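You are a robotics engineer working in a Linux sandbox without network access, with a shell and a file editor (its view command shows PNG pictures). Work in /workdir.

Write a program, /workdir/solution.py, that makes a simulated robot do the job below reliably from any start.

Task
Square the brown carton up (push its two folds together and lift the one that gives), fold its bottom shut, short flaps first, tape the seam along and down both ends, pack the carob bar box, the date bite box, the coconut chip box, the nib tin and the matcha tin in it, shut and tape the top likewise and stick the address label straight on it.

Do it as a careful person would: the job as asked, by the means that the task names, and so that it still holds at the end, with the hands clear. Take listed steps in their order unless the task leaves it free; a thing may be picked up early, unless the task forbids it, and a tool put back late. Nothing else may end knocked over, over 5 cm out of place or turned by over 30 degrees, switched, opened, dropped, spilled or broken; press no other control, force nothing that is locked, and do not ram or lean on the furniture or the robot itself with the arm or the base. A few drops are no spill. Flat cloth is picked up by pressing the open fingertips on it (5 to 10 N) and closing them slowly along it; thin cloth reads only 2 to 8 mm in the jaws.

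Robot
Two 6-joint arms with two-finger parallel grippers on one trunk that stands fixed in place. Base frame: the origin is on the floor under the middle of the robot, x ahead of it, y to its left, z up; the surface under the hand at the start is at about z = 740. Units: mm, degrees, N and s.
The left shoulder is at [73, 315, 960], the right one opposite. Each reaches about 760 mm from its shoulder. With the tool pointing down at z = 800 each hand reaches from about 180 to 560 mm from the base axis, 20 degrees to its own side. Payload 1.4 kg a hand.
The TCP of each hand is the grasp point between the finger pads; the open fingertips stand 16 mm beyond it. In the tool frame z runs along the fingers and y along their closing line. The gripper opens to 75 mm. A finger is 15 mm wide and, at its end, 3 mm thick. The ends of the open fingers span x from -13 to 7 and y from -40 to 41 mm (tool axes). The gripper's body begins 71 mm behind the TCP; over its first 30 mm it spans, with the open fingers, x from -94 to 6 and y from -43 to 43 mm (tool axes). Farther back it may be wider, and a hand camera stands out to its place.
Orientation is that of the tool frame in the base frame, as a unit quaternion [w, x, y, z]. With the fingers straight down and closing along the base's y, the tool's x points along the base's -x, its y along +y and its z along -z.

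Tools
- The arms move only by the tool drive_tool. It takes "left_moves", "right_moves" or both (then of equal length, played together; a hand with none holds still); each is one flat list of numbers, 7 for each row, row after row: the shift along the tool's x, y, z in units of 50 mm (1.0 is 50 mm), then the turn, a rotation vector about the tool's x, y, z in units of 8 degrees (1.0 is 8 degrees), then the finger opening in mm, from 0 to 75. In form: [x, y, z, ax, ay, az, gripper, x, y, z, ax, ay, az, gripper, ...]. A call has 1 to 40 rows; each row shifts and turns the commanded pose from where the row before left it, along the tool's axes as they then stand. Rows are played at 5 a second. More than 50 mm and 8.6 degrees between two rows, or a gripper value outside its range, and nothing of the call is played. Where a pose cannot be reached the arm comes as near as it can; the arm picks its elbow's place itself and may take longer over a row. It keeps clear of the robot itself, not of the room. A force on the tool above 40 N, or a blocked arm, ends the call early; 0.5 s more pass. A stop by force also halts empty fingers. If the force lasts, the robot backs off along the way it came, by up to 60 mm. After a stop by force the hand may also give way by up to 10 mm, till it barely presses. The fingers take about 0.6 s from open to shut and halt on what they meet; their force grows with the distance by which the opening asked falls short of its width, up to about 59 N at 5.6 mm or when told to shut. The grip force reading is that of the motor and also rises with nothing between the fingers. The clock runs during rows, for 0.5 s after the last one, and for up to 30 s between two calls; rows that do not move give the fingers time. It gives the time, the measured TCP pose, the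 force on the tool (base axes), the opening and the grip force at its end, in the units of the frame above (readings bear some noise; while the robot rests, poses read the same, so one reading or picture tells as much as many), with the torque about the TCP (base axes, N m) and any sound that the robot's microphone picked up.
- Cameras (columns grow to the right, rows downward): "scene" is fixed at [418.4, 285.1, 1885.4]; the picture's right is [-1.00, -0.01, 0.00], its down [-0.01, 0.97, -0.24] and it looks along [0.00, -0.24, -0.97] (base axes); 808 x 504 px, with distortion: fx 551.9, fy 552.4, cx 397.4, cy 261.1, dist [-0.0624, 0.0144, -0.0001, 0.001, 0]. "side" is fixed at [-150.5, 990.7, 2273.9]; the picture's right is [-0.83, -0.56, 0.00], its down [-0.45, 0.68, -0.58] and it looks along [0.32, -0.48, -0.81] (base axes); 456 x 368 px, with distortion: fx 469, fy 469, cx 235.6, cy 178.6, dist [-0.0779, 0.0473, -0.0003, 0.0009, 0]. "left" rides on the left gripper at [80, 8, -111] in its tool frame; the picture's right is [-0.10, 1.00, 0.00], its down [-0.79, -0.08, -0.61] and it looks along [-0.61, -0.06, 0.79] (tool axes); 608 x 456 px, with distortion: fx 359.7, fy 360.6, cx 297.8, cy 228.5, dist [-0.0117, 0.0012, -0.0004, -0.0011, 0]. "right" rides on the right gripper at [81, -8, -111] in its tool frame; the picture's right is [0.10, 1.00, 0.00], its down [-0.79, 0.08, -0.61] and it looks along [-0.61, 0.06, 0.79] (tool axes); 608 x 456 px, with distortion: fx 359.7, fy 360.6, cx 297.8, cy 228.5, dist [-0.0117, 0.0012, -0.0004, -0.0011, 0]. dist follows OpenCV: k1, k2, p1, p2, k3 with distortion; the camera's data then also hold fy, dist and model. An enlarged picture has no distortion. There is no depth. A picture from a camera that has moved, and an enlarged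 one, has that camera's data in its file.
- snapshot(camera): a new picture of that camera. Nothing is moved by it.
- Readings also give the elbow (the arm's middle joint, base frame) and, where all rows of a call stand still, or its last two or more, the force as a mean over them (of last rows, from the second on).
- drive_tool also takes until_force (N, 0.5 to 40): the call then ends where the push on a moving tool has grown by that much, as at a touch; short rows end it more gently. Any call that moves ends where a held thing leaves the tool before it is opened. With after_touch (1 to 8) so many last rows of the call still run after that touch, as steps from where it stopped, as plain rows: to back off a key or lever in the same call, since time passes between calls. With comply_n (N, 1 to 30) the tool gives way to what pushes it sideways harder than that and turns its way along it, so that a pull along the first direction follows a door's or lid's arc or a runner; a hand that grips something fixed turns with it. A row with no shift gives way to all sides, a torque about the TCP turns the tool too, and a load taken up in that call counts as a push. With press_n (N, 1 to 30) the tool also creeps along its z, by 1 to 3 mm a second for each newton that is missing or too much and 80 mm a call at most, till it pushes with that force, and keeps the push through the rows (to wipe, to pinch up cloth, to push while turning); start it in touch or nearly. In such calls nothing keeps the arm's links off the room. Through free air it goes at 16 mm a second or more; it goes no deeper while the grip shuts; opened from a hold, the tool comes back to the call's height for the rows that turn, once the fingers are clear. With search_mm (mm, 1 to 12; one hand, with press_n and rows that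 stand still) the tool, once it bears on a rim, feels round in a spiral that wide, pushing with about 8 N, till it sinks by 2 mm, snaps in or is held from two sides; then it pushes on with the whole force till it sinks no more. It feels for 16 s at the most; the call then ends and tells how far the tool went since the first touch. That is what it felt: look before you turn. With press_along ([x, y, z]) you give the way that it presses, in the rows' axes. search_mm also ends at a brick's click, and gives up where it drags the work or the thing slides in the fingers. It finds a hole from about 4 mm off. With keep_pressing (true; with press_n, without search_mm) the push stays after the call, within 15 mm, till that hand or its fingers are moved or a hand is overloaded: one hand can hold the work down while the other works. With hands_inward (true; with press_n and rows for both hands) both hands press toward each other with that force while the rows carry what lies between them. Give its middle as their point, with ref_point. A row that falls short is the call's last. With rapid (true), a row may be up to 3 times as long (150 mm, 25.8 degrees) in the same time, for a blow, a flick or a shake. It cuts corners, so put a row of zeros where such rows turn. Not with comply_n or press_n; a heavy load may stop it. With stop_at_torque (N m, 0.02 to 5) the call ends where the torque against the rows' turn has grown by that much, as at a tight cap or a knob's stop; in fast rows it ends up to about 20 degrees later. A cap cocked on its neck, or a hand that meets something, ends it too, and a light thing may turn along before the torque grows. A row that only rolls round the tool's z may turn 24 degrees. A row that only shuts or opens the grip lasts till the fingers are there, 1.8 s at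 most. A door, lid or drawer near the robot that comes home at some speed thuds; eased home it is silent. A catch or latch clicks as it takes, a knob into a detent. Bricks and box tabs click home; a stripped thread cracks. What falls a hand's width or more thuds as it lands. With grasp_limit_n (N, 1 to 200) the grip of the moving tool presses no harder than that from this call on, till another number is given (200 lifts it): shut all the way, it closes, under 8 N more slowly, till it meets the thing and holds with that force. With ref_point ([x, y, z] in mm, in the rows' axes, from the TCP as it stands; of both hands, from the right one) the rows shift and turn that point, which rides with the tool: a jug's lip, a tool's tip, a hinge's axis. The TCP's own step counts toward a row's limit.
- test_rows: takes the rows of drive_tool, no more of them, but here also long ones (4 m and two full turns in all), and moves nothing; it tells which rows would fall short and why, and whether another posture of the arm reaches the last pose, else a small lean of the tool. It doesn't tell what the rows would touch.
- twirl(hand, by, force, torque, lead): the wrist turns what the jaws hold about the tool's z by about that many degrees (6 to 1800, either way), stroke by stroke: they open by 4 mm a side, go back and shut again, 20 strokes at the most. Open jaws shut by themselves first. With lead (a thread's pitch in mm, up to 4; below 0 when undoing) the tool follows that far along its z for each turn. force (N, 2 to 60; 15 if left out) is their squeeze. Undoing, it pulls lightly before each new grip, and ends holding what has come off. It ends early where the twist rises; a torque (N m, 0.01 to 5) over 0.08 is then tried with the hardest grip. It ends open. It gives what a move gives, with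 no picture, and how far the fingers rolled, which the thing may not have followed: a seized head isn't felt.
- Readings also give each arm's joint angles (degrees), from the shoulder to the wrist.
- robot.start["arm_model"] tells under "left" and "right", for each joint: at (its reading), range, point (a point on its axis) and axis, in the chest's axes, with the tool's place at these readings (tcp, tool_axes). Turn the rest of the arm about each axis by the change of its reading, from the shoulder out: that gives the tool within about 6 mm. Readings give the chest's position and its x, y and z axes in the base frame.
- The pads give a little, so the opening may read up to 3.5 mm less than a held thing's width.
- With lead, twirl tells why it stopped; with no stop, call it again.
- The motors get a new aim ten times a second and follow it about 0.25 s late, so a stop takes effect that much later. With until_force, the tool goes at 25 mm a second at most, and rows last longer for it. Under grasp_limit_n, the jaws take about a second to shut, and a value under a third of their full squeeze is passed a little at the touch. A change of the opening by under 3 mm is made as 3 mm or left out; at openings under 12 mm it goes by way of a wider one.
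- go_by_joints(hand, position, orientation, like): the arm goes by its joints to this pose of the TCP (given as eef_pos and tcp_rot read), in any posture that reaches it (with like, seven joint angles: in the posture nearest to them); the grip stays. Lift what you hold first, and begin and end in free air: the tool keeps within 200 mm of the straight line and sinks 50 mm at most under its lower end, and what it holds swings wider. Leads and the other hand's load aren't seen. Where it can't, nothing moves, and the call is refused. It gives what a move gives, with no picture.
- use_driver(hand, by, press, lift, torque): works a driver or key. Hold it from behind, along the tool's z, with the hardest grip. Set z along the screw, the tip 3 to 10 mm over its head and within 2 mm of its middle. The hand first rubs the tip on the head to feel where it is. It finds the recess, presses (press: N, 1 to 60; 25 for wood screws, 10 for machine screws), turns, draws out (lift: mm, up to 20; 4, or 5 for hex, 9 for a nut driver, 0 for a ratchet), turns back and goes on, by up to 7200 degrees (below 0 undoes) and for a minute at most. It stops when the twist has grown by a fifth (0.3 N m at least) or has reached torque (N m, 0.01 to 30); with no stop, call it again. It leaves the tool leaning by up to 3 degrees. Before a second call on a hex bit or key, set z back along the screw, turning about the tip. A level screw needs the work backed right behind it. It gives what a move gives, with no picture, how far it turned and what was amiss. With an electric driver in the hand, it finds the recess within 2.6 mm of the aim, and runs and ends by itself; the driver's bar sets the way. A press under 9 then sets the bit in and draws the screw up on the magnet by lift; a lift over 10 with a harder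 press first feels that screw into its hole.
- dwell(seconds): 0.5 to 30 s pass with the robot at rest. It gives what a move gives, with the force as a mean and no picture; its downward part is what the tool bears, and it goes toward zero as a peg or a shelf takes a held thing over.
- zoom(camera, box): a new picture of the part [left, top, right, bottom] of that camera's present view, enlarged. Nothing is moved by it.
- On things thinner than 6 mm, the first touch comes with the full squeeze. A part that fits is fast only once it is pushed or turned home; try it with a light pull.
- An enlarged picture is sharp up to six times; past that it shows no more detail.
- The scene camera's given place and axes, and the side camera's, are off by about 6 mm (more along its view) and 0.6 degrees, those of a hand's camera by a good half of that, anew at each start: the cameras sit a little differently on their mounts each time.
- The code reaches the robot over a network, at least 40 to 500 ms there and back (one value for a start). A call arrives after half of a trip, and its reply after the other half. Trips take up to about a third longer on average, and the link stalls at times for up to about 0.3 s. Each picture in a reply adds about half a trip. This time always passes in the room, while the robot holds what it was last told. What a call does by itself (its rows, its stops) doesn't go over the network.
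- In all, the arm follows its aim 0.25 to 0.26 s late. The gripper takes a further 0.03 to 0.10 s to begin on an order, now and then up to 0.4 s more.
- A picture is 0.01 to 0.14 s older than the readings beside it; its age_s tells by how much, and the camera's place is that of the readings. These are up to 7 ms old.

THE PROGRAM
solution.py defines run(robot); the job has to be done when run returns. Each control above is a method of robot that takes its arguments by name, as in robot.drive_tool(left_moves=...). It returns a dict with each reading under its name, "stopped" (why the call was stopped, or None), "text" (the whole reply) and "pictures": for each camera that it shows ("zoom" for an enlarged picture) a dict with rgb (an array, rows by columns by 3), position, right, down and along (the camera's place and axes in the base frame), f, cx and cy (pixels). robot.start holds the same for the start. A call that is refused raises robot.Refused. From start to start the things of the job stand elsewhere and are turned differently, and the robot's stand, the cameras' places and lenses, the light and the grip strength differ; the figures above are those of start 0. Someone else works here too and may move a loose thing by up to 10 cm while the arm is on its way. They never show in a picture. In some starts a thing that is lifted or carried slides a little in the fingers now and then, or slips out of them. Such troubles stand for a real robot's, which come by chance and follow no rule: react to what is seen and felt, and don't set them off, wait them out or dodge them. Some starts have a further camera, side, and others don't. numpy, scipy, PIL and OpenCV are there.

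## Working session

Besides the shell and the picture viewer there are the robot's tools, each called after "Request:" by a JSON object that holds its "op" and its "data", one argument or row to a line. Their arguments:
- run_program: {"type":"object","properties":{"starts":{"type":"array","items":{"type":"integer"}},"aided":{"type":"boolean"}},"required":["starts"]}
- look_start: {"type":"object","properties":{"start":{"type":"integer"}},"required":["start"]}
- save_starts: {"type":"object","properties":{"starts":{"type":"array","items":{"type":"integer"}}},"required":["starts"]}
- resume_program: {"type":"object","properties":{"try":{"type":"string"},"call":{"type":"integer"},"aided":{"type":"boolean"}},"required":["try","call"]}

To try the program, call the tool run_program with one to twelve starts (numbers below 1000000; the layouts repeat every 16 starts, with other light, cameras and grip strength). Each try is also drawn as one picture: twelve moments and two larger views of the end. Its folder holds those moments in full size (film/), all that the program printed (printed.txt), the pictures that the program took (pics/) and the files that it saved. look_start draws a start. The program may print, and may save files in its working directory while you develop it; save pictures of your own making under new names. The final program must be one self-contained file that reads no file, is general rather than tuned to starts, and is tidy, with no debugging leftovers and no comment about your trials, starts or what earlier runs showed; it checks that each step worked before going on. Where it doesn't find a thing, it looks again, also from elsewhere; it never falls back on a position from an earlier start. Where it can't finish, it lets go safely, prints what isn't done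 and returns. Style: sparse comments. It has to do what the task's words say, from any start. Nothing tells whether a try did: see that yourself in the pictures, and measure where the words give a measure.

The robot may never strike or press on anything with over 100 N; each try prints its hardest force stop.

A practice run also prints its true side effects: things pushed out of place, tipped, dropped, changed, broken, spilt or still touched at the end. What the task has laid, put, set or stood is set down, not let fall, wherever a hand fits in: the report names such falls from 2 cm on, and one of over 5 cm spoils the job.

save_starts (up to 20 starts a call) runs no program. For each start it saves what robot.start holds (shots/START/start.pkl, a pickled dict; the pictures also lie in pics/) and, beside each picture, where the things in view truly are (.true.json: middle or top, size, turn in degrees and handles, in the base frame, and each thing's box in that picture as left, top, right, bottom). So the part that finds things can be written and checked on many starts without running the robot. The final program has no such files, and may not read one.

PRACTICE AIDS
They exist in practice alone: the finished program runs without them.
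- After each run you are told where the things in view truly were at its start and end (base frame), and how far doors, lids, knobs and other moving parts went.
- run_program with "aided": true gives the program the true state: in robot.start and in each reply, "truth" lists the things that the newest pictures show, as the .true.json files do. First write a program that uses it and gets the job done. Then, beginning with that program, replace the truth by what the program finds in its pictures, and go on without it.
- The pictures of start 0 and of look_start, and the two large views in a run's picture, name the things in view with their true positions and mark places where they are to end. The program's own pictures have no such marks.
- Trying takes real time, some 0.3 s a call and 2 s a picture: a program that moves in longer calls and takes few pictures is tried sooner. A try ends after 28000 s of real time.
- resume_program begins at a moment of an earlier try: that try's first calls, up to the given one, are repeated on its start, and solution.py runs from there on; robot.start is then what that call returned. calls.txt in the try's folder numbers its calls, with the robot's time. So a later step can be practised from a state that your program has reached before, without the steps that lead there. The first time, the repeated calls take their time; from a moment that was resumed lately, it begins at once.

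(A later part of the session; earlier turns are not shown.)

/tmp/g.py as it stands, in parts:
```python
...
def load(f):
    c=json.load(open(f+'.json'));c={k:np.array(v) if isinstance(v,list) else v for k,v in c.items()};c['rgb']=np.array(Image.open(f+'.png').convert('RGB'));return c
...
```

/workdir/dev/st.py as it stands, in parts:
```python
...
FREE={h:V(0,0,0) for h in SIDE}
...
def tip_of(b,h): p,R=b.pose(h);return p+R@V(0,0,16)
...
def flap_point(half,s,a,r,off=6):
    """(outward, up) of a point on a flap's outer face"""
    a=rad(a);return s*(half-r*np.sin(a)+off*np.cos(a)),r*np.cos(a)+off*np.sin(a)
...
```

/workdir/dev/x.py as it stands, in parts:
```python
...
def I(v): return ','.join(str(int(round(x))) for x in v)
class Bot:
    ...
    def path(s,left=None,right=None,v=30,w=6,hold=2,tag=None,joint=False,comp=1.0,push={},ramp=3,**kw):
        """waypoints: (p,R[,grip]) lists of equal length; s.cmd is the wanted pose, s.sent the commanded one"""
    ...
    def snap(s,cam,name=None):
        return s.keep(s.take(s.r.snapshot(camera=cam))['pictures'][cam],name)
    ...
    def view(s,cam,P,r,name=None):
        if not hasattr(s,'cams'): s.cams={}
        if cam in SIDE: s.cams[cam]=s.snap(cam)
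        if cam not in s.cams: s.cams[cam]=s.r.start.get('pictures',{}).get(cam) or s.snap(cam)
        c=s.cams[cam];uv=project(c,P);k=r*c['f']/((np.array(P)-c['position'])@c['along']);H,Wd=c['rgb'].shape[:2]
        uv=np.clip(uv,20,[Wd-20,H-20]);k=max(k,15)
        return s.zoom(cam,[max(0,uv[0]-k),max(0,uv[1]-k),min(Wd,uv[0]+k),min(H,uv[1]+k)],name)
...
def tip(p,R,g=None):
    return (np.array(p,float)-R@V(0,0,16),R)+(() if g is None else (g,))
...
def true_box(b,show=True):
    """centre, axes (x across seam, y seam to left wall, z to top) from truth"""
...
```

```bash
cd /workdir; cat dev/st.py; cat solution.py; cat mont.py; cat p.sh
```

```text
from x import *
def seq(*L): return {h:[x[h] for x in L] for h in L[0]}
def inward(C,F,down=0): return {h:C@V(0,-s*F,-down) for h,s in SIDE.items()}
FREE={h:V(0,0,0) for h in SIDE}
def ready(b):
    for h,s in SIDE.items(): b.joints(h,V(300,s*330,960),ry(-10)@DOWN)
def tip_of(b,h): p,R=b.pose(h);return p+R@V(0,0,16)
def fold_tips(o,C,gap,z,lean=10):
    return {'left':tip(o+C@V(0,115+gap,z[0]),C@rx(-22)@rz(25)@ry(-10)@DOWN,0),'right':tip(o+C@V(0,-265-gap,z[1]),C@rx(-lean)@rz(-25*(lean<0))@ry(-10)@DOWN,0)}
def seat(b,o,C,lean=10):
    b.path(**seq(fold_tips(o,C,14,(25,25),lean)),hold=0)
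    b.path(**seq(fold_tips(o,C,14,(-4,-4),lean)),v=12)
    return V(*[tip_of(b,h)[2]-740 for h in SIDE])
def square(b,o,yaw,o2):
    C=rz(yaw)
    b.path(**seq(fold_tips(o,C,15,(150,150))),joint=True,hold=0)
    z=seat(b,o,C)
    b.path(**seq(fold_tips(o,C,0,z+1)),v=4,hold=3,ramp=6,push=inward(C,7))
    b.path(**seq(fold_tips(o,C,0,z+14)),v=7,hold=0)
    o,C=o2,rz(0)
    b.path(**seq(fold_tips(o,C,0,z+14),fold_tips(o,C,0,z+3)),v=12,w=3,push=inward(C,7))
    b.path(**seq(fold_tips(o,C,14,z+3)),v=4,push=FREE,ramp=4)
    arc=lambda t:C@V(0,-150*np.cos(rad(t)),150*np.sin(rad(t)))
    def pose(t):
        d=deg(np.arctan2(150*np.sin(rad(t)),220+150*np.cos(rad(t))))
        R=C@rx(-max(8,d-8))@ry(-10-t/9)@DOWN
        return (c+arc(t)+R@V(0,0,np.clip((t-15)*.7,0,20)-16),R)
    def stop(t):
        k=np.clip((t-24)/48,0,1)
        return tip(o+C@V(0,115,z[0]),C@rx(-22-13*k)@rz(25-25*k)@ry(-10)@DOWN)
    F=lambda t,H:H*C@unit(V(0,220+150*np.cos(rad(t)),-150*np.sin(rad(t))))
    def swing(t0,t1,H,hold=0):
        ts=np.linspace(t0,t1,abs(t1-t0)//3+1)[1:]
        b.path(left=[stop(t) for t in ts],right=[pose(t) for t in ts],push={'left':C@V(0,-H*.7,-5),'right':F(t1,H)},hold=hold)
    for lean,dz in [(-12,5),(-12,4),(10,0),(-12,6),(-12,5),(10,0)]:
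        z=seat(b,o,C,lean);z[1]+=dz
        if dz: b.path(**seq(fold_tips(o,C,14,z,lean)),v=3)
        b.path(**seq(fold_tips(o,C,0,z,lean)),v=4,push={'left':C@V(0,-4,-3),'right':C@V(0,3,0)})
        b.path(**seq(fold_tips(o,C,0,z,lean)),hold=3,push={'left':C@V(0,-12,-6),'right':C@V(0,13,0)})
        span=np.linalg.norm(tip_of(b,'left')-tip_of(b,'right'));W=fold_tips(o,C,0,z,lean);opened=False
        if span>352:
            b.path(**seq(fold_tips(o,C,0,z+V(0,8),lean)),v=2,hold=3,ramp=6,push={'left':C@V(0,-30,-13),'right':C@V(0,35,0)},tag='push')
            p,R=W['right'][:2];c=o+C@V(0,-113,z[1]-dz)
            b.go('right',p+C@V(0,3,32),v=3,hold=0)
            swing(15,24,10);swing(24,51,4);swing(51,72,3,2)
            lag=(b.cmd['right'][0]-b.pose('right')[0])@C[:,1];print('try',lean,dz,round(span),'lag',round(lag))
            if lag<32: break
            swing(72,15,3)
        b.path(**seq(fold_tips(o,C,0,z+V(0,2),lean)),v=8,push={'left':C@V(0,-4,-3),'right':C@V(0,3,0)})
        b.path(**seq(fold_tips(o,C,16,z+3,lean)),v=6,push=FREE)
    else: assert 0
    swing(72,114,4);W['left']=stop(114)
    b.shift('right',C@V(0,48,-15),v=6);b.dwell(7)
    b.state('over');b.angles(cam='scene')
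    p,R=b.cmd['right']
    b.path(left=[W['left']],right=[(p+C@V(0,-110,35),R),(p+C@V(0,-210,45),R)],v=12,push=FREE,hold=0)
    b.path(left=[(W['left'][0]+C@V(0,30,20),None),(W['left'][0]+C@V(0,80,150),None)],right=[(p+C@V(0,-220,100),R)])
def clamp(c,C,p,gap,lam=50):
    return {h:tip(c+C@V(0,s*(114+gap),0),C@ry(p)@rx(-s*lam)@DOWN@rz(-90*s),75) for h,s in SIDE.items()}
def carry(b,c,C,p0,c2,C2,p1,clear,F=10):
    b.path(**seq(clamp(c+V(0,0,110),C,p0*.6,35)),joint=True,hold=0)
    assert b.path(**seq(clamp(c,C,p0,22)),tag='pre')
    b.path(**seq(clamp(c,C,p0,-2)),v=5,hold=5,push=inward(C,F),ramp=9,tag='pinch');true_box(b)
    m=(c+c2)/2;m[2]=clear
    b.path(**seq(clamp(c+V(0,0,25),C,p0,-2),clamp(m,C2,(p0+p1)/2,-2)),v=12,w=4,push=inward(C2,F),tag='up');true_box(b);b.view('scene',c,260,f's{b.calls}')
    b.path(**seq(clamp(c2+V(0,0,20),C2,p1,-2)),v=12,w=4,tag='rot');true_box(b);b.view('scene',c,260,f's{b.calls}')
    b.path(**seq(clamp(c2+V(0,0,-5),C2,p1,-2)),v=6,tag='down');true_box(b)
    b.path(**seq(clamp(c2+V(0,0,-5),C2,p1,5)),v=3,hold=3,ramp=5,push=FREE)
    b.path(**seq(clamp(c2,C2,p1*.8,35)),v=10,tag='off');true_box(b)
def seam_yaw(K): return deg(np.arctan2(-K[0,1],K[1,1]))
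ROLLER=V(141.5,-50.5,0)
def gun_axes(psi,g):
    t=rz(psi)@V(1,0,0);return np.column_stack([-UP,-t,np.cross(UP,t)])@rz(-g)
def gun_pose(P,psi,g,grasp):
    A=gun_axes(psi,g);return (np.array(P,float)+A@(grasp[0]-ROLLER),A@grasp[1])
def gun_grasp(d,x=-38,flip=180): return V(x,-17.5,0),ry(d-90)@DOWN@rz(flip)
def gun_true(b,cam='right'):
    b.snap(cam);t=b.truth['red tape gun'];print('    gun',I(t['centre']),t['yaw'],t['tilt'],t['handles'],'old'*(t['seen']<b.calls));return V(*t['centre']),t['yaw']
def at(o,yaw,grasp,dz=0,g=None):
    return (o+rz(yaw)@grasp[0]+UP*dz,rz(yaw)@grasp[1])+(() if g is None else (g,))
def turn_gun(b,o,y0,y1):
    G=gun_grasp(72,-52,0);hub=V(37,8.5,0);o1=o+(rz(y0)-rz(y1))@hub
    b.path(right=[at(o,y0,G,110,60)],joint=True,hold=0)
    b.path(right=[at(o,y0,G,30)],hold=0);b.path(right=[at(o,y0,G,0)],v=10)
    b.go('right',g=0,hold=4,tag='grip')
    b.path(right=[at(o,y0,G,22)],v=6,push={'right':V(0,0,3)},tag='lift');gun_true(b)
    b.path(right=[at(o1,y1,G,22),at(o1,y1,G,0)],v=10,w=5,push={'right':V(0,0,0)},ramp=99,tag='set')
    b.go('right',g=60,hold=3);b.path(right=[at(o1,y1,G,110)],hold=0)
    return o1
def take_gun(b,o,y,G):
    b.path(right=[at(o,y,G,120,60)],joint=True,w=8,hold=0)
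    b.path(right=[at(o,y,G,30)],hold=0);b.path(right=[at(o,y,G,0)],v=10)
    b.go('right',g=0,hold=4,tag='grip')
    b.path(right=[at(o,y,G,30)],v=6,push={'right':V(0,0,4)},tag='lift');gun_true(b)
    b.path(right=[at(o,y,G,150)],hold=0)
def stand(b,c,yaw,c2,yaw2,look=False):
    C,C2=rz(yaw),rz(yaw2);edge=c+C@V(-125.5,0,76)
    A=lambda C,p:C@ry(-p)@DOWN@rz(-90)
    R=A(C,45);u=R[:,2];w=C@unit(V(1,0,1));t=edge+40*u+20*w
    b.path(right=[tip(t-90*u+UP*40,R,75)],joint=True,hold=0)
    b.path(right=[tip(t-60*u,R),tip(t,R)],v=15,tag='in')
    b.path(right=[tip(t+72*w,R)],v=12,hold=0);b.go('right',g=0,hold=3,tag='grip')
    if look:true_box(b);b.view('scene',c,260,'s0')
    H=lambda x,z,C,p:tip(V(*c2[:2],740+z)+C2@V(x,0,0)-35*A(C,p)[:,2],A(C,p))
    b.path(right=[H(-65,245,C2,20)],v=14,w=4,tag='hang')
    if look:true_box(b);b.view('scene',c,260,'s1')
    b.path(right=[H(-75+228*np.sin(rad(a)),228*np.cos(rad(a)),C2,20) for a in(10,20,30,41)],v=12,tag='down');true_box(b)
    if look:b.view('scene',c,260,'s2')
    b.go('right',g=75,hold=3);p,R=b.cmd['right'];b.go('right',p-R[:,2]*75+UP*10,tag='off')
    return true_box(b)
def flap_point(half,s,a,r,off=6):
    """(outward, up) of a point on a flap's outer face"""
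    a=rad(a);return s*(half-r*np.sin(a)+off*np.cos(a)),r*np.cos(a)+off*np.sin(a)
def fold_short(b,c,C,z,top=138):
    o=V(c[0],c[1],z)
    def W(a,out=0,up=0):
        d={}
        for h,s in SIDE.items():
            y,zz=flap_point(110,s,a,52);d[h]=tip(o+C@V(0,y+s*out,zz+up),C@rx(-s*25)@ry(-8)@DOWN@rz(90*s),0)
        return d
    b.path(**seq(W(0,25,70)),joint=True,hold=0)
    b.path(**seq(W(0,20),W(0,6)),v=20,hold=0)
    b.path(**seq(*[W(a) for a in np.linspace(0,top,19)]),v=10,tag='short');b.dwell(5);true_box(b)
    b.path(**seq(W(110),W(80,0,10),W(60,0,80)),v=15);true_box(b)
def fold_long(b,c,C,z):
    o=V(c[0],c[1],z)
    def W(a,out=0,up=0):
        x,zz=flap_point(75,1,a,55-a/7);x+=out;zz+=up
        return {'left':tip(o+C@V(x+4,0,zz),C@rx(-50)@DOWN,0),'right':tip(o+C@V(-x-5,-10,zz),C@ry(-40)@DOWN,75)}
    b.path(**seq(W(0,20,70)),joint=True,hold=0)
    b.path(**seq(W(0,20),W(0,6)),v=20,hold=0,tag='pre')
    b.path(**seq(*[W(a) for a in np.linspace(0,45,9)]),v=10,tag='long');true_box(b);b.view('scene',o,220,'l0')
    b.path(**seq(*[W(a) for a in np.linspace(45,98,9)]),v=10,tag='long');b.dwell(5);true_box(b);b.view('scene',o,220,'l1')
    b.path(**seq(W(60),W(35,10,10),W(20,20,70)),v=15);true_box(b);b.view('scene',o,220,'l2')
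def fold_short(b,c,C,z,top=138):
    o=V(c[0],c[1],z)
    def W(a,out=0,up=0):
        d={};r=min(50/np.cos(rad(a)),64) if a<45 else np.interp(a,[45,80,140],[64,52,50])
        for h,s in SIDE.items():
            y,zz=flap_point(110,s,a,r,5);d[h]=tip(o+C@V(-15,y+s*out,zz+up),C@rx(-s*np.interp(a,[60,110],[24,13]))@ry(-16)@DOWN,0)
        return d
    b.path(**seq(W(0,25,60)),joint=True,hold=0)
    b.path(**seq(W(0,20),W(0,6)),v=20,hold=0)
    b.path(**seq(*[W(a) for a in np.linspace(0,top,19)]),v=10,tag='short');b.dwell(5);true_box(b)
    b.path(**seq(W(110),W(80,0,10),W(60,0,70)),v=15)
def fold_flaps(b,c,C,z,look=False):
    o=V(c[0],c[1],z)
    def W(a,out=0,up=0):
        d={};r=min(50/np.cos(rad(a)),64) if a<45 else np.interp(a,[45,80,112],[64,50,40])
        for h,s in SIDE.items():
            y,zz=flap_point(110,s,a,r,5);d[h]=tip(o+C@V(-25,y+s*out,zz+up),C@rx(-s*np.interp(a,[60,110],[24,38]))@ry(-12)@DOWN,0)
        return d
    def show(n):
        if look: true_box(b);b.view('scene',o,220,n)
    b.path(**seq(W(0,25,55)),joint=True,hold=0)
    b.path(**seq(W(0,20),W(0,6)),v=20,hold=0)
    b.path(**seq(*[W(a) for a in np.linspace(0,114,17)]),v=10,tag='short');b.go('right',push={'right':V(0,0,-6)},hold=8,tag='hold')
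    b.path(left=[W(90)['left'],W(60,0,20)['left'],W(60,10,70)['left']],v=15,hold=0)
    def two(x,zz,t):
        R=C@ry(-t)@rx(-15)@DOWN@rz(90);return tip(o+C@V(x-37.5*np.cos(rad(t)),72,zz-37.5*np.sin(rad(t))),R,75)
    b.path(left=[two(105,125,40),two(105,40,40)],v=15,tag='two');show('l0')
    b.path(left=[two(70,42,40),two(50,38,37),two(42,22,23),two(40,5,10)],v=7,w=3,hold=10,tag='far');show('l1')
    b.path(left=[two(45,30,20),two(55,110,20)],v=15,hold=0)
    far=lambda x,zz:tip(o+C@V(x,35,zz),C@rx(-45)@ry(-10)@DOWN,0)
    b.path(left=[far(40,95),far(36,45),far(32,5)],v=15,hold=0);b.go('left',push={'left':V(0,0,-7)},hold=2,tag='press')
    def near(a,out=0,up=0):
        x,zz=flap_point(75,1,a,min(52/np.cos(rad(a)),62) if a<45 else np.interp(a,[45,90],[62,48]),7);return tip(o+C@V(-x-out,-45,zz+up+3.5),C@rx(20)@ry(-30)@DOWN@rz(-90),0)
    b.path(right=[W(90)['right'],W(70,10,90)['right']],v=15,hold=0,push={'right':V(0,0,0)})
    b.path(right=[near(0,25,55),near(0,20),near(0,6)],v=20,hold=0)
    b.path(right=[near(a) for a in np.linspace(0,96,13)],v=10,hold=12,tag='near');show('l2')
    b.path(right=[near(60),near(35,10,10),near(20,20,70)],left=[far(34,30),far(45,60),far(45,110)],push=FREE,v=15);show('l3')
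def fold_long(b,c,C,z,look=False):
    o=V(c[0],c[1],z)
    def W(a,out=0,up=0):
        x,zz=flap_point(75,1,a,min(54/np.cos(rad(a)),62) if a<45 else np.interp(a,[45,90],[62,46]),6);x+=out;zz+=up
        return {'left':tip(o+C@V(x+6,0,zz),C@rx(-50)@DOWN,0),'right':tip(o+C@V(-x-4,-10,zz),C@ry(-35)@DOWN,75)}
    b.path(**seq(W(0,20,55)),joint=True,hold=0)
    b.path(**seq(W(0,20),W(0,6)),v=20,hold=0,tag='pre')
    b.path(**seq(*[W(a) for a in np.linspace(0,45,9)]),v=10,tag='long',push={'left':C@V(-2,0,-1),'right':C@V(2,0,-1)},ramp=4)
    if look:true_box(b)
    b.path(**seq(*[W(a) for a in np.linspace(45,96,9)]),v=10,tag='long',push={h:V(0,0,-6) for h in SIDE},ramp=8,hold=4);true_box(b)
    if look:b.view('scene',o,220,'l1')
    b.path(**seq(W(70),W(45,10,15),W(20,10,55)),v=15,push=FREE)
def hold_shut(b,c,C,z,y,F=16):
    P=lambda zz:tip(V(c[0],c[1],z+zz)+C@V(0,y,0),C@rx(-35)@DOWN@rz(-90),75)
    b.path(left=[P(90)],joint=True,hold=0);b.path(left=[P(40),P(0)],v=10,hold=0)
    b.go('left',push={'left':V(0,0,-F)},ramp=5,hold=7,tag='shut')
def fold_long(b,c,C,z,look=False):
    o=V(c[0],c[1],z);S={'left':1,'right':-1};Y={'left':0,'right':-10}
    R={'left':C@rx(-50)@DOWN,'right':C@ry(-35)@DOWN};G={'left':0,'right':75}
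    def W(h,a,out=0,up=0):
        x,zz=flap_point(76.7,1,a,np.interp(a,[30,90],[55,50]),9 if h=='left' else 6)
        return tip(o+C@V(S[h]*(x+out),Y[h],zz+up),R[h],G[h])
    b.path(**{h:[W(h,0,20,55)] for h in S},joint=True,hold=0)
    b.path(**{h:[W(h,0,20),W(h,0,0)] for h in S},v=10)
    F={h:3 for h in S};A={h:0 for h in S}
    for i in range(16):
        T={h:min(A[h]+15,96) for h in S}
        b.path(**{h:[W(h,T[h])] for h in S},v=8,hold=2,ramp=2,push={h:C@V(-S[h]*np.cos(rad(T[h]-8)),0,-np.sin(rad(T[h]-8)))*F[h] for h in S})
        o_=''
        for h in S:
            x,_,zz=C.T@(tip_of(b,h)-o);x=76.7-S[h]*x;r=np.hypot(x,zz);a=deg(np.arctan2(x,zz)+np.arcsin(min(1,(9 if h=='left' else 6)/r)))
            o_+=f' | F{F[h]:.0f} a{a:.0f} r{r:.0f}'
            F[h]=np.clip(F[h]+(T[h]-a-3)*.25,2,16);A[h]=a
        if look: b.snap('scene');b.snap('side');print(o_,[b.truth[s+' bottom flap']['now'] for s in('back','front')])
        if min(A.values())>86: break
    if look:true_box(b);b.view('scene',o,220,'l1')
    b.path(**{h:[W(h,70),W(h,45,10,15),W(h,20,10,55)] for h in S},v=15,push=FREE)
import sys;sys.path.insert(0,'/workdir/dev')
from st import *
def run(robot):
    b=Bot(robot);c,K=true_box(b)
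    fold_long(b,c,rz(seam_yaw(K)),917,True);c,K=true_box(b);assert b.truth['front bottom flap']['now']>35
    b.joints('right',V(300,-330,1000),ry(-20)@DOWN)
    hold_shut(b,c,rz(seam_yaw(K)),919,60);true_box(b);b.view('scene',c,220,'l2');b.view('side',c,220,'l3');b.snap('left','l4')
import sys,glob,os
from PIL import Image,ImageDraw
# mont.py cols width names...   (names relative to the newest run unless they hold a slash)
run=os.environ.get('RUN') or sorted(glob.glob('/workdir/runs/*'))[-1]
cols,w=int(sys.argv[1]),int(sys.argv[2]);fs=[]
for n in sys.argv[3:]:
    fs+=sorted(glob.glob(n if '/' in n else f'{run}/{n}.png'))
ims=[Image.open(f).convert('RGB') for f in fs]
ims=[i.resize((w,round(i.height*w/i.width)),Image.LANCZOS) for i in ims]
h=max(i.height for i in ims);rows=-(-len(ims)//cols)
W=Image.new('RGB',(cols*w,rows*h))
for k,(i,f) in enumerate(zip(ims,fs)):
    W.paste(i,((k%cols)*w,(k//cols)*h));ImageDraw.Draw(W).text(((k%cols)*w+3,(k//cols)*h+2),os.path.basename(f)[:-4],fill=(255,255,0),stroke_width=1,stroke_fill=(0,0,0))
W.save('/workdir/pics/m.png');print(run,W.size)
cat $(ls -d /workdir/runs/* | tail -1)/printed.txt | cut -c1-${1:-330}
```

View /workdir/start0/pics/000_scene.png

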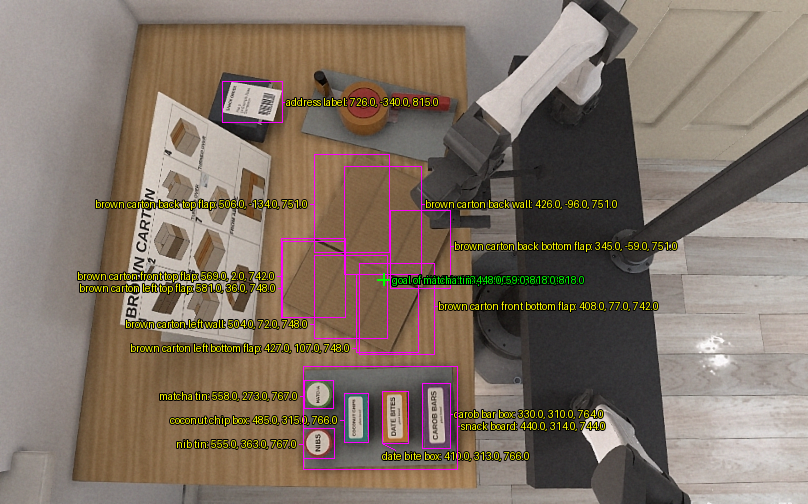

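```bash
cd /workdir; cat runs/044_start9/printed.txt | cut -c1-250; ls runs/044_start9 runs/044_start9/film; python3 -c "
import json
d=json.load(open([f for f in __import__('glob').glob('shots/9/pics/*scene*.true.json')][0]))
for t in d['things']: print(t)
"
```

```text
resumed at 62 err 0.7
    box 391,-33,866 seam 15 roll 0 top [   0    0 -100] n 10 bb1 fb0 lb88 rb92 lt1 rt-0 lw88 rw88
 | F3 a10 r52 | F3 a10 r50 [6.8, 6.3]
 | F4 a13 r52 | F3 a14 r43 [10.4, 8.7]
 | F6 a17 r52 | F6 a16 r41 [14.1, 9.7]
 | F8 a21 r51 | F8 a18 r38 [17.7, 10.9]
 | F10 a26 r51 | F10 a21 r34 [22.2, 11.8]
 | F12 a37 r49 | F13 a24 r31 [35.8, 12.6]
 | F12 a57 r44 | F15 a31 r27 [59.6, 13.4]
 | F10 a86 r51 | F16 a64 r43 [83.3, 3.4]
 | F5 a106 r49 | F11 a102 r42 [90.3, 7.2]
    box 442,-18,865 seam 15 roll 0 top [   0    0 -100] n 9 bb90 fb7 lb90 rb92 ft-3 lw87 rw87
    box 449,-22,865 seam 15 roll 0 top [   0    0 -100] n 9 bb49 fb1 lb90 rb92 bt1 lw87 rw87
Traceback (most recent call last):
  File "solution.py", line 5, in run
    fold_long(b,c,rz(seam_yaw(K)),917,True);c,K=true_box(b);assert b.truth['front bottom flap']['now']>35
                                                                   ^^^^^^^^^^^^^^^^^^^^^^^^^^^^^^^^^^^^^^
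AssertionError
runs/044_start9:
calls.txt
film
film.png
l1.pkl
l1.png
pics
printed.txt
solution.py
state.pkl

runs/044_start9/film:
00_122s.png
01_125s.png
02_133s.png
03_134s.png
04_135s.png
05_137s.png
06_140s.png
07_142s.png
08_144s.png
09_144s.png
10_147s.png
11_147s.png
{'name': 'brown carton', 'centre': [396.0, -24.0, 742.0], 'size': [220.0, 101.0, 4.0], 'yaw': -99.0, 'tilt': 0, 'foot_top_z': [740.0, 743.0]}
{'name': 'carob bar box', 'centre': [319.0, 270.0, 764.0], 'size': [120.0, 50.0, 32.0], 'yaw': -92.0, 'tilt': 0, 'foot_top_z': [748.0, 780.0], 'box': [324, 354, 382, 413]}
{'name': 'brown carton inside', 'top': [352.0, -18.0, 818.0], 'size': [208.0, 138.0], 'yaw': -99.0}
{'name': 'date bite box', 'centre': [399.0, 267.0, 766.0], 'size': [95.0, 48.0, 36.0], 'yaw': -92.0, 'tilt': 0, 'foot_top_z': [748.0, 784.0], 'box': [303, 332, 352, 381]}
{'name': 'coconut chip box', 'centre': [474.0, 265.0, 766.0], 'size': [90.0, 45.0, 36.0], 'yaw': -92.0, 'tilt': 0, 'foot_top_z': [748.0, 784.0], 'box': [281, 310, 327, 356]}
{'name': 'nib tin', 'centre': [547.0, 308.0, 767.0], 'size': [54.0, 54.0, 38.0], 'yaw': -92.0, 'tilt': 0, 'foot_top_z': [748.0, 786.0], 'box': [254, 310, 281, 337]}
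{'name': 'matcha tin', 'centre': [544.0, 218.0, 767.0], 'size': [54.0, 54.0, 38.0], 'yaw': -92.0, 'tilt': 0, 'foot_top_z': [748.0, 786.0], 'box': [285, 282, 311, 309]}
{'name': 'address label', 'centre': [749.0, -386.0, 815.0], 'size': [76.0, 114.0, 0.0], 'yaw': -64.0, 'tilt': 0, 'foot_top_z': [814.0, 816.0], 'box': [385, 56, 436, 88]}
{'name': 'brown carton front bottom flap', 'centre': [308.0, -11.0, 742.0], 'handles': [[284.0, 29.0, 742.0]], 'moves': 'turns', 'axis': [0.15, 0.99, 0.0], 'pivot': [346.0, -17.0, 742.0], 'now': 0.0, 'shut_open': [90.0, 0.0], 'box': [397, 272, 489, 337]}
{'name': 'brown carton left bottom flap', 'centre': [317.0, 23.0, 748.0], 'handles': [[284.0, 4.0, 749.0]], 'moves': 'turns', 'axis': [-0.15, -0.99, 0.03], 'pivot': [355.0, 18.0, 748.0], 'now': 0.0, 'shut_open': [90.0, 0.0], 'box': [395, 272, 465, 336]}
{'name': 'brown carton back bottom flap', 'centre': [285.0, -159.0, 751.0], 'handles': [[250.0, -190.0, 751.0]], 'moves': 'turns', 'axis': [-0.15, -0.99, 0.0], 'pivot': [323.0, -165.0, 751.0], 'now': 0.0, 'shut_open': [90.0, 0.0], 'box': [447, 219, 536, 296]}
{'name': 'brown carton left wall', 'centre': [401.0, 10.0, 748.0], 'moves': 'turns', 'axis': [-0.99, 0.15, 0.0], 'pivot': [390.0, -64.0, 749.0], 'now': 2.0, 'shut_open': [90.0, 0.0], 'box': [368, 242, 445, 311]}
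{'name': 'brown carton back wall', 'centre': [373.0, -172.0, 751.0], 'moves': 'turns', 'axis': [-0.99, 0.15, 0.0], 'pivot': [356.0, -281.0, 749.0], 'now': 178.0, 'shut_open': [90.0, 0.0], 'box': [418, 215, 515, 273]}
{'name': 'brown carton front top flap', 'centre': [484.0, -38.0, 742.0], 'handles': [[513.0, -43.0, 742.0]], 'moves': 'turns', 'axis': [-0.15, -0.99, 0.0], 'pivot': [446.0, -32.0, 742.0], 'now': 0.0, 'shut_open': [90.0, 0.0], 'box': [350, 218, 418, 275]}
{'name': 'brown carton left top flap', 'centre': [485.0, -3.0, 748.0], 'handles': [[514.0, -7.0, 748.0]], 'moves': 'turns', 'axis': [0.15, 0.99, -0.03], 'pivot': [447.0, 3.0, 748.0], 'now': 0.0, 'shut_open': [90.0, 0.0], 'box': [351, 219, 418, 279]}
{'name': 'brown carton back top flap', 'centre': [461.0, -186.0, 751.0], 'handles': [[490.0, -191.0, 751.0]], 'moves': 'turns', 'axis': [0.15, 0.99, 0.0], 'pivot': [423.0, -180.0, 751.0], 'now': 0.0, 'shut_open': [90.0, 0.0], 'box': [399, 168, 470, 239]}
```

```bash
cd /workdir; cat >> dev/st.py <<'EOF'
def fold_long(b,c,C,z,look=False):
    o=V(c[0],c[1],z);S={'left':1,'right':-1};Y={'left':0,'right':-5};off={'left':9,'right':6}
    R={'left':C@rx(-50)@DOWN,'right':C@ry(-35)@DOWN};G={'left':0,'right':75}
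    rr=lambda a:np.interp(a,[30,90],[58,50])
    def W(h,a,out=0,up=0):
        x,zz=flap_point(76.7,1,a,rr(a),off[h])
        return tip(o+C@V(S[h]*(x+out),Y[h],zz+up),R[h],G[h])
    b.path(**{h:[W(h,0,20,50)] for h in S},joint=True,hold=0)
    b.path(**{h:[W(h,0,20),W(h,0,0)] for h in S},v=10)
    F={h:V(2,0) for h in S};A={h:0 for h in S}
    for i in range(20):
        T=min(min(A.values())+14,96)
        ax=lambda h,a:C@np.column_stack([V(-S[h]*np.cos(rad(a)),0,-np.sin(rad(a))),V(-S[h]*np.sin(rad(a)),0,np.cos(rad(a)))])
        b.path(**{h:[W(h,T)] for h in S},v=8,hold=1,ramp=2,push={h:ax(h,T-6)@F[h] for h in S})
        o_=''
        for h in S:
            x,_,zz=C.T@(tip_of(b,h)-o);x=76.7-S[h]*x;r=np.hypot(x,zz);a=deg(np.arctan2(x,zz)+np.arcsin(min(1,off[h]/r)))
            o_+=f' | F{I(F[h])} a{a:.0f} r{r:.0f}'
            F[h]=np.clip(F[h]+V((T-a-3)*.22,(rr(a)-r)*.2),[1,-5],[18,6]);A[h]=a
        if look: b.snap('scene');b.snap('side');print(o_,[b.truth[s+' bottom flap']['now'] for s in('back','front')],I(b.truth['brown carton']['centre']))
        if min(A.values())>86: break
    if look:true_box(b);b.view('scene',o,220,'l1')
    b.path(**{h:[W(h,70),W(h,45,10,15),W(h,20,10,55)] for h in S},v=15,push=FREE)
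EOF
```

```text
(no output)
```

Request:
{"op": "resume_program", "data": {
  "try": "041_start9",
  "call": 62,
  "aided": true
}}

```text
start 9: the program ran to its end; ended at 160 s after 57 calls; force stops 0; side effects: parcel back bottom is still touched; parcel front bottom is still touched; picture: runs/045_start9/film.png
truly, at the start (base frame, mm): brown carton middle [396.0, -24.0, 742.0], turned -99.0 degrees; carob bar box middle [319.0, 270.0, 764.0], turned -92.0 degrees; brown carton inside top [352.0, -18.0, 818.0], turned -99.0 degrees; date bite box middle [399.0, 267.0, 766.0], turned -92.0 degrees; coconut chip box middle [474.0, 265.0, 766.0], turned -92.0 degrees; nib tin middle [547.0, 308.0, 767.0], turned -92.0 degrees; matcha tin middle [544.0, 218.0, 767.0], turned -92.0 degrees; address label middle [749.0, -386.0, 815.0], turned -64.0 degrees; brown carton front bottom flap middle [308.0, -11.0, 742.0], turned to 0.0 degrees (shut 90.0, open 0.0); brown carton left bottom flap middle [317.0, 23.0, 748.0], turned to 0.0 degrees (shut 90.0, open 0.0); brown carton back bottom flap middle [285.0, -159.0, 751.0], turned to 0.0 degrees (shut 90.0, open 0.0); brown carton left wall middle [401.0, 10.0, 748.0], turned to 2.0 degrees (shut 90.0, open 0.0); brown carton back wall middle [373.0, -172.0, 751.0], turned to 178.0 degrees (shut 90.0, open 0.0); brown carton front top flap middle [484.0, -38.0, 742.0], turned to 0.0 degrees (shut 90.0, open 0.0); brown carton left top flap middle [485.0, -3.0, 748.0], turned to 0.0 degrees (shut 90.0, open 0.0); brown carton back top flap middle [461.0, -186.0, 751.0], turned to 0.0 degrees (shut 90.0, open 0.0)
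truly, at the end (base frame, mm): brown carton middle [331.0, -62.0, 866.0], turned -75.0 degrees; carob bar box middle [319.0, 270.0, 764.0], turned -92.0 degrees; brown carton inside top [405.0, -41.0, 911.0], turned -75.0 degrees; date bite box middle [399.0, 267.0, 766.0], turned -92.0 degrees; coconut chip box middle [474.0, 265.0, 766.0], turned -92.0 degrees; nib tin middle [547.0, 308.0, 767.0], turned -92.0 degrees; matcha tin middle [544.0, 218.0, 767.0], turned -92.0 degrees; address label middle [749.0, -386.0, 815.0], turned -64.0 degrees; brown carton left bottom flap middle [385.0, 31.0, 913.0], turned to 91.0 degrees (shut 90.0, open 0.0); brown carton front bottom flap middle [368.0, -52.0, 917.0], turned to 90.4 degrees (shut 90.0, open 0.0); brown carton back bottom flap middle [444.0, -29.0, 931.0], turned to 69.4 degrees (shut 90.0, open 0.0); brown carton left wall middle [375.0, 67.0, 866.0], turned to 90.7 degrees (shut 90.0, open 0.0); brown carton back wall middle [478.0, -19.0, 866.0], turned to 89.3 degrees (shut 90.0, open 0.0); brown carton right bottom flap middle [424.0, -112.0, 912.0], turned to 92.0 degrees (shut 90.0, open 0.0); brown carton left top flap middle [375.0, 67.0, 782.0], turned to 1.3 degrees (shut 90.0, open 0.0); brown carton front top flap middle [331.0, -62.0, 778.0], turned to 0.3 degrees (shut 90.0, open 0.0)
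truly, parts that move: brown carton front bottom flap turns from 90 (shut) to 0 (open) degrees: 0 at the start, 0 to 90.4 on the way, 90.4 at the end; brown carton left bottom flap turns from 90 (shut) to 0 (open) degrees: 0 at the start, 0 to 91 on the way, 91 at the end; brown carton back bottom flap turns from 90 (shut) to 0 (open) degrees: 0 at the start, 0 to 90.3 on the way, 69.4 at the end; brown carton left wall turns from 90 (shut) to 0 (open) degrees: 2 at the start, 2 to 90.7 on the way, 90.7 at the end; brown carton back wall turns from 90 (shut) to 0 (open) degrees: 178 at the start, 89.3 to 178 on the way, 89.3 at the end; brown carton front top flap turns from 90 (shut) to 0 (open) degrees: 0 at the start, -6.9 to 0.3 on the way, 0.3 at the end; brown carton left top flap turns from 90 (shut) to 0 (open) degrees: 0 at the start, 0 to 1.3 on the way, 1.3 at the end; brown carton back top flap turns from 90 (shut) to 0 (open) degrees: 0 at the start, 0 to 9.8 on the way, 1.5 at the end
resumed at 62 err 0.7
    box 391,-33,866 seam 15 roll 0 top [   0    0 -100] n 10 bb1 fb0 lb88 rb92 lt1 rt-0 lw88 rw88
 | F2,0 a9 r55 | F2,0 a9 r52 [5.7, 5.6] 318,-52,866
 | F3,1 a11 r55 | F2,1 a14 r51 [9.6, 7.8] 320,-53,866
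 | F5,1 a14 r55 | F4,2 a16 r53 [12.6, 10.2] 320,-53,866
 | F6,2 a17 r55 | F5,3 a19 r55 [16.5, 12.3] 320,-53,866
 | F8,2 a21 r55 | F6,4 a21 r54 [19.9, 14.8] 320,-54,866
 | F10,3 a26 r54 | F8,5 a25 r53 [24.6, 19.4] 320,-54,866
 | F11,4 a35 r55 | F9,6 a32 r54 [31.1, 29.5] 317,-55,866
 | F11,4 a46 r54 | F10,6 a42 r54 [43.1, 39.4] 316,-56,866
 | F11,5 a58 r53 | F10,6 a57 r52 [58.7, 54.1] 316,-56,866
 | F9,5 a82 r70 | F9,6 a71 r58 [84.0, 67.3] 324,-53,866
 | F6,1 a92 r62 | F9,5 a81 r61 [90.3, 78.2] 329,-52,866
 | F4,-1 a93 r54 | F9,3 a90 r64 [90.3, 90.3] 333,-51,866
    box 408,-33,864 seam 15 roll 0 top [  -1    0 -100] n 9 bb90 fb90 lb90 rb92 ft-7 lw87 rw87
    box 402,-35,865 seam 15 roll 0 top [   0    0 -100] n 9 bb50 fb47 lb89 rb92 bt2 lw87 rw87
  !! reach left -18.6 [ 384.6   32.  1022.1] [ 25.9   4.5 104.4  46.4  64.3 136.6]
  !! reach left -18.6 [ 384.6   32.  1013.8] [ 25.9   4.7 106.1  44.5  64.3 136.6]
  !! reach left -18.6 [384.6  32.  932.1] [ 25.9   9.8 119.7  25.8  64.3 136.6]
[shut] #113 | l 373,24,941 e-11,-8,9 r23 F-1,4,23 w75
    box 405,-40,865 seam 16 roll 0 top [   0    1 -100] n 9 bb69 fb90 lb91 rb92 ft0 lt1 lw91
```

```bash
cd /workdir; python3 mont.py 4 380 l1 l2 l3 l4; grep -n "" runs/045_start9/calls.txt | sed -n '100,112p' | cut -c1-110
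```

```text
/workdir/runs/045_start9 (1520, 311)
100:100 145.2 s drive_tool
101:101 145.3 s snapshot
102:102 145.4 s snapshot
103:103 145.5 s snapshot
104:104 145.6 s snapshot
105:105 145.7 s snapshot
106:106 145.8 s zoom
107:107 148.8 s drive_tool
108:108 148.9 s snapshot
109:109 149.0 s snapshot
110:110 150.4 s go_by_joints
111:111 154.2 s drive_tool
112:112 156.8 s drive_tool
```

View /workdir/pics/m.png

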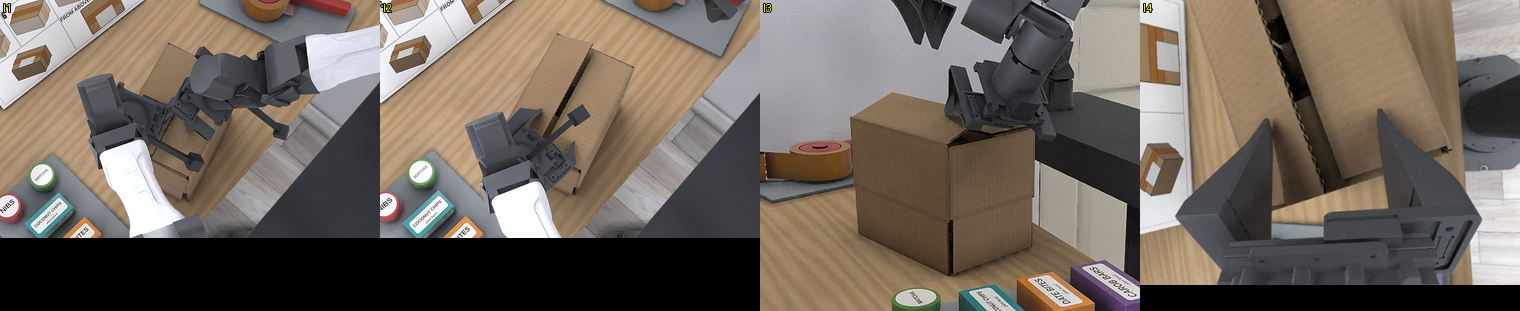

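```bash
cd /workdir; for r in runs/0{0[3-9],1*,3[0-3]}_start*; do echo $r $(ls $r/*.png 2>/dev/null | xargs -n1 basename | grep -v film | tr '\n' ' ' | cut -c1-150); done
```

```text
runs/003_start3
runs/004_start3 g0.png g1.png g2.png v0.png v1.png v2.png v3.png v4.png z1.png z2.png z3.png
runs/005_start3 v0.png v1.png z0.png z1.png
runs/006_start3 g0.png g1.png g2.png s0.png s1.png s2.png s3.png s4.png s5.png s6.png s7.png s8.png s9.png
runs/007_start9 c0left.png c0right.png c10left.png c10right.png c11left.png c11right.png c12left.png c12right.png c13left.png c13right.png c1left.png c1right.png c2le
runs/008_start9 s0.png s1.png s2.png s3.png s4.png s5.png s6.png s7.png s8.png
runs/009_start9 l1.png l3.png r0.png r1.png r2.png r3.png r4.png r5.png
runs/010_start9 l0.png l1.png l2.png r0.png r0_15.png r0_40.png r1.png r1_15.png r1_40.png r2.png r2_15.png r2_40.png
runs/011_start9 l0.png l1.png l2.png r0_12.png r0_35.png r1_12.png r1_35.png r2_12.png r2_35.png
runs/012_start9 l0.png r0_18.png r0_35.png r0_8.png
runs/013_start9 s0.png s1.png s2.png s3.png s4.png
runs/014_start9
runs/015_start9 s0.png s1.png s2.png s3.png s4.png s5.png
runs/016_start9 s0.png
runs/017_start9 s0.png s1.png s2.png s3.png
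runs/018_start9 s0.png s1.png s2.png s3.png
runs/019_start9 s29.png s33.png
runs/030_start9 s39.png s48.png s56.png sr41.png sr49.png sr57.png
runs/031_start9 s.png
runs/032_start9 a.png
runs/033_start9 a0.png a1.png b0.png b1.png c0.png c1.pngbasename: missing operand
Try 'basename --help' for more information.
```

```bash
cd /workdir; python3 mont.py 3 500 runs/004_start3/g[0-2].png runs/006_start3/g[0-2].png; cp pics/m.png pics/m1.png;  python3 mont.py 3 500 runs/033_start9/[abc][01].png; cat runs/033_start9/solution.py; cut -c1-200 runs/033_start9/printed.txt
```

```text
/workdir/runs/045_start9 (1500, 750)
/workdir/runs/045_start9 (1500, 818)
import sys;sys.path.insert(0,'/workdir/dev')
from st import *
def run(robot):
    b=Bot(robot);G=gun_grasp(80,-38);psi=100;t=rz(psi)@V(1,0,0);known=None
    def tell(name,P):
        b.view('left',P,75,name)
        for k,v in b.truth.items():
            if 'tape' in k and 'gun' not in k: print('   ',v)
    R=rx(-35)@DOWN@rz(-90)
    b.path(left=[tip(V(400,45,850),R,0)],joint=True,hold=0);b.path(left=[tip(V(400,45,750),R,0)],v=15);b.go('left',push={'left':V(0,0,-10)},tag='hold')
    P=V(430,-235,763)
    b.path(right=[gun_pose(P+UP*40,psi,15,G)],tag='a');b.view('scene',P,90,'a0');b.view('side',P,90,'a1')
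    for dz in(20,10,0,-10):
        b.path(right=[gun_pose(P+UP*dz,psi,15,G)],v=5,tag=f'dz{dz}')
    for s in(30,70,120):
        b.path(right=[gun_pose(P-UP*10+t*s,psi,15,G)],v=8,tag=f's{s}')
    b.view('scene',P+t*60,130,'b0');b.view('side',P+t*60,130,'b1')
    for dz in(15,50):
        b.path(right=[gun_pose(P+UP*dz+t*(120+dz),psi,15,G)],v=8,tag=f'u{dz}')
    b.view('scene',P+t*60,130,'c0');b.view('side',P+t*60,130,'c1');print([k for k in b.truth if 'tape' in k])
resumed at 20 err 1.1
[hold] #23 | l 391,53,768 e-9,-1,4 r2 F-2,4,18 w0
[a] #24 | r 440,-314,959 e-3,-2,-9 r4 F-2,1,-2 w22
[dz20] #29 | r 438,-312,938 e-6,0,-10 r4 F0,0,1 w22
[dz10] #30 | r 438,-312,927 e-6,0,-11 r4 F0,0,1 w22
[dz0] #31 | r 441,-312,926 e-3,0,-2 r2 F0,0,3 w22
[dz-10] #32 | r 444,-312,925 e1,0,7 r3 F0,-1,4 w22
[s30] #33 | r 440,-280,926 e2,2,8 r3 F4,-2,-3 w22
[s70] #34 | r 434,-240,927 e2,3,9 r3 F5,-1,-6 w22
[s120] #35 | r 424,-192,928 e2,2,10 r3 F-3,-2,-3 w22
[u15] #38 | r 414,-182,933 e-6,-2,-9 r3 F0,-2,-10 w22
[u50] #39 | r 408,-149,968 e-6,-5,-10 r3 F0,-1,-9 w22
['red tape gun', 'tape gun board']
```

View /workdir/pics/m1.png

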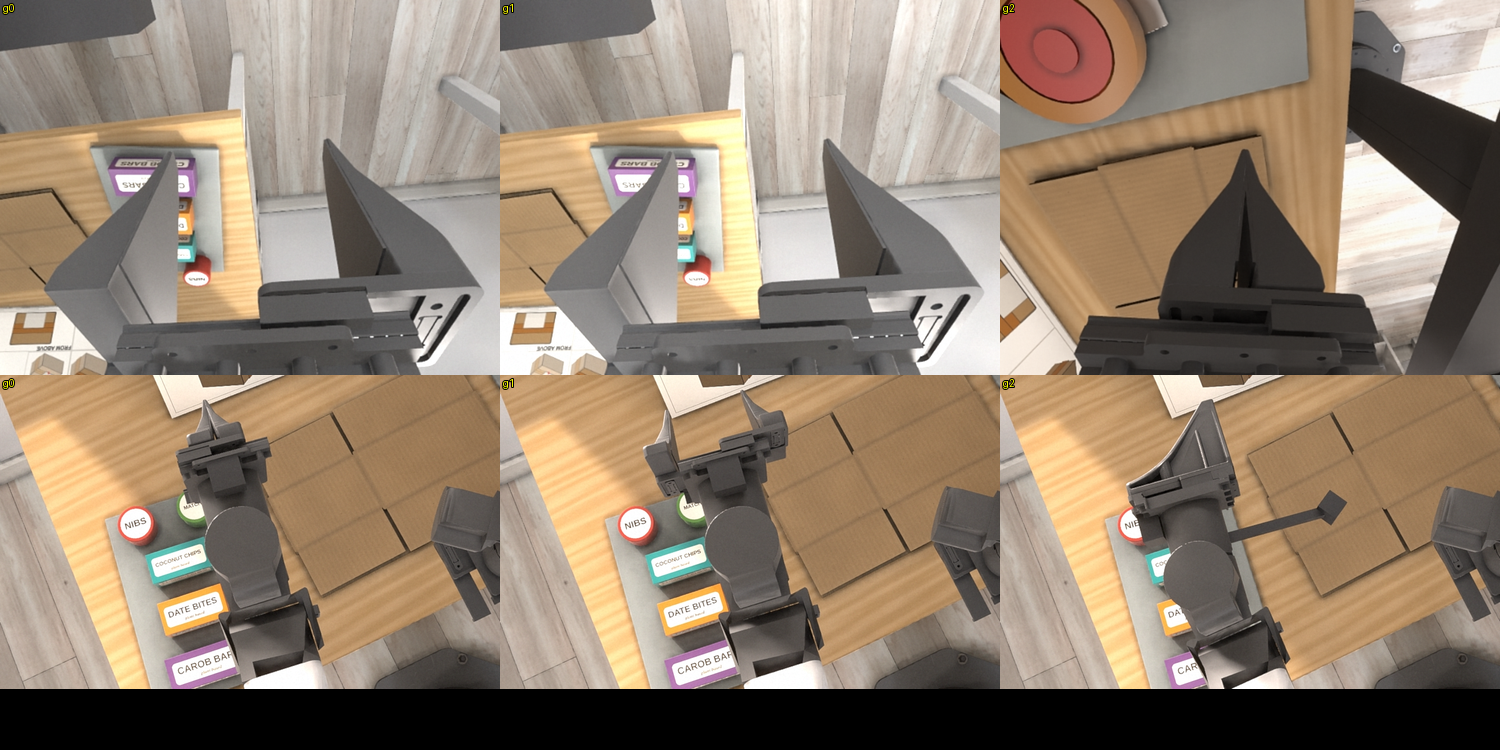

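View /workdir/pics/m.png

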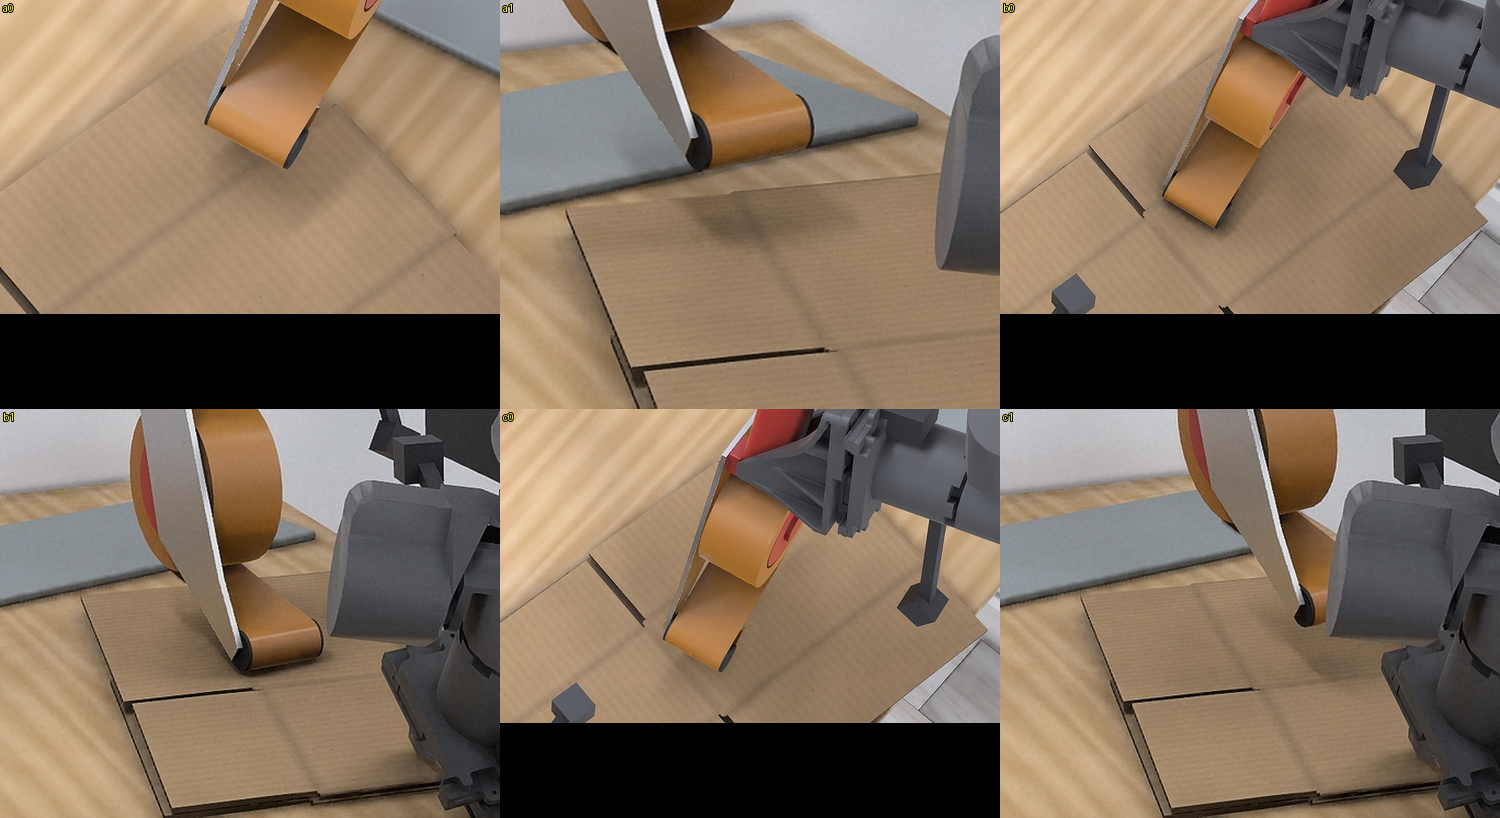

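```bash
cd /workdir; python3 mont.py 3 520 runs/004_start3/z[1-3].png runs/005_start3/z[01].png runs/005_start3/v0.png
```

```text
/workdir/runs/045_start9 (1560, 780)
```

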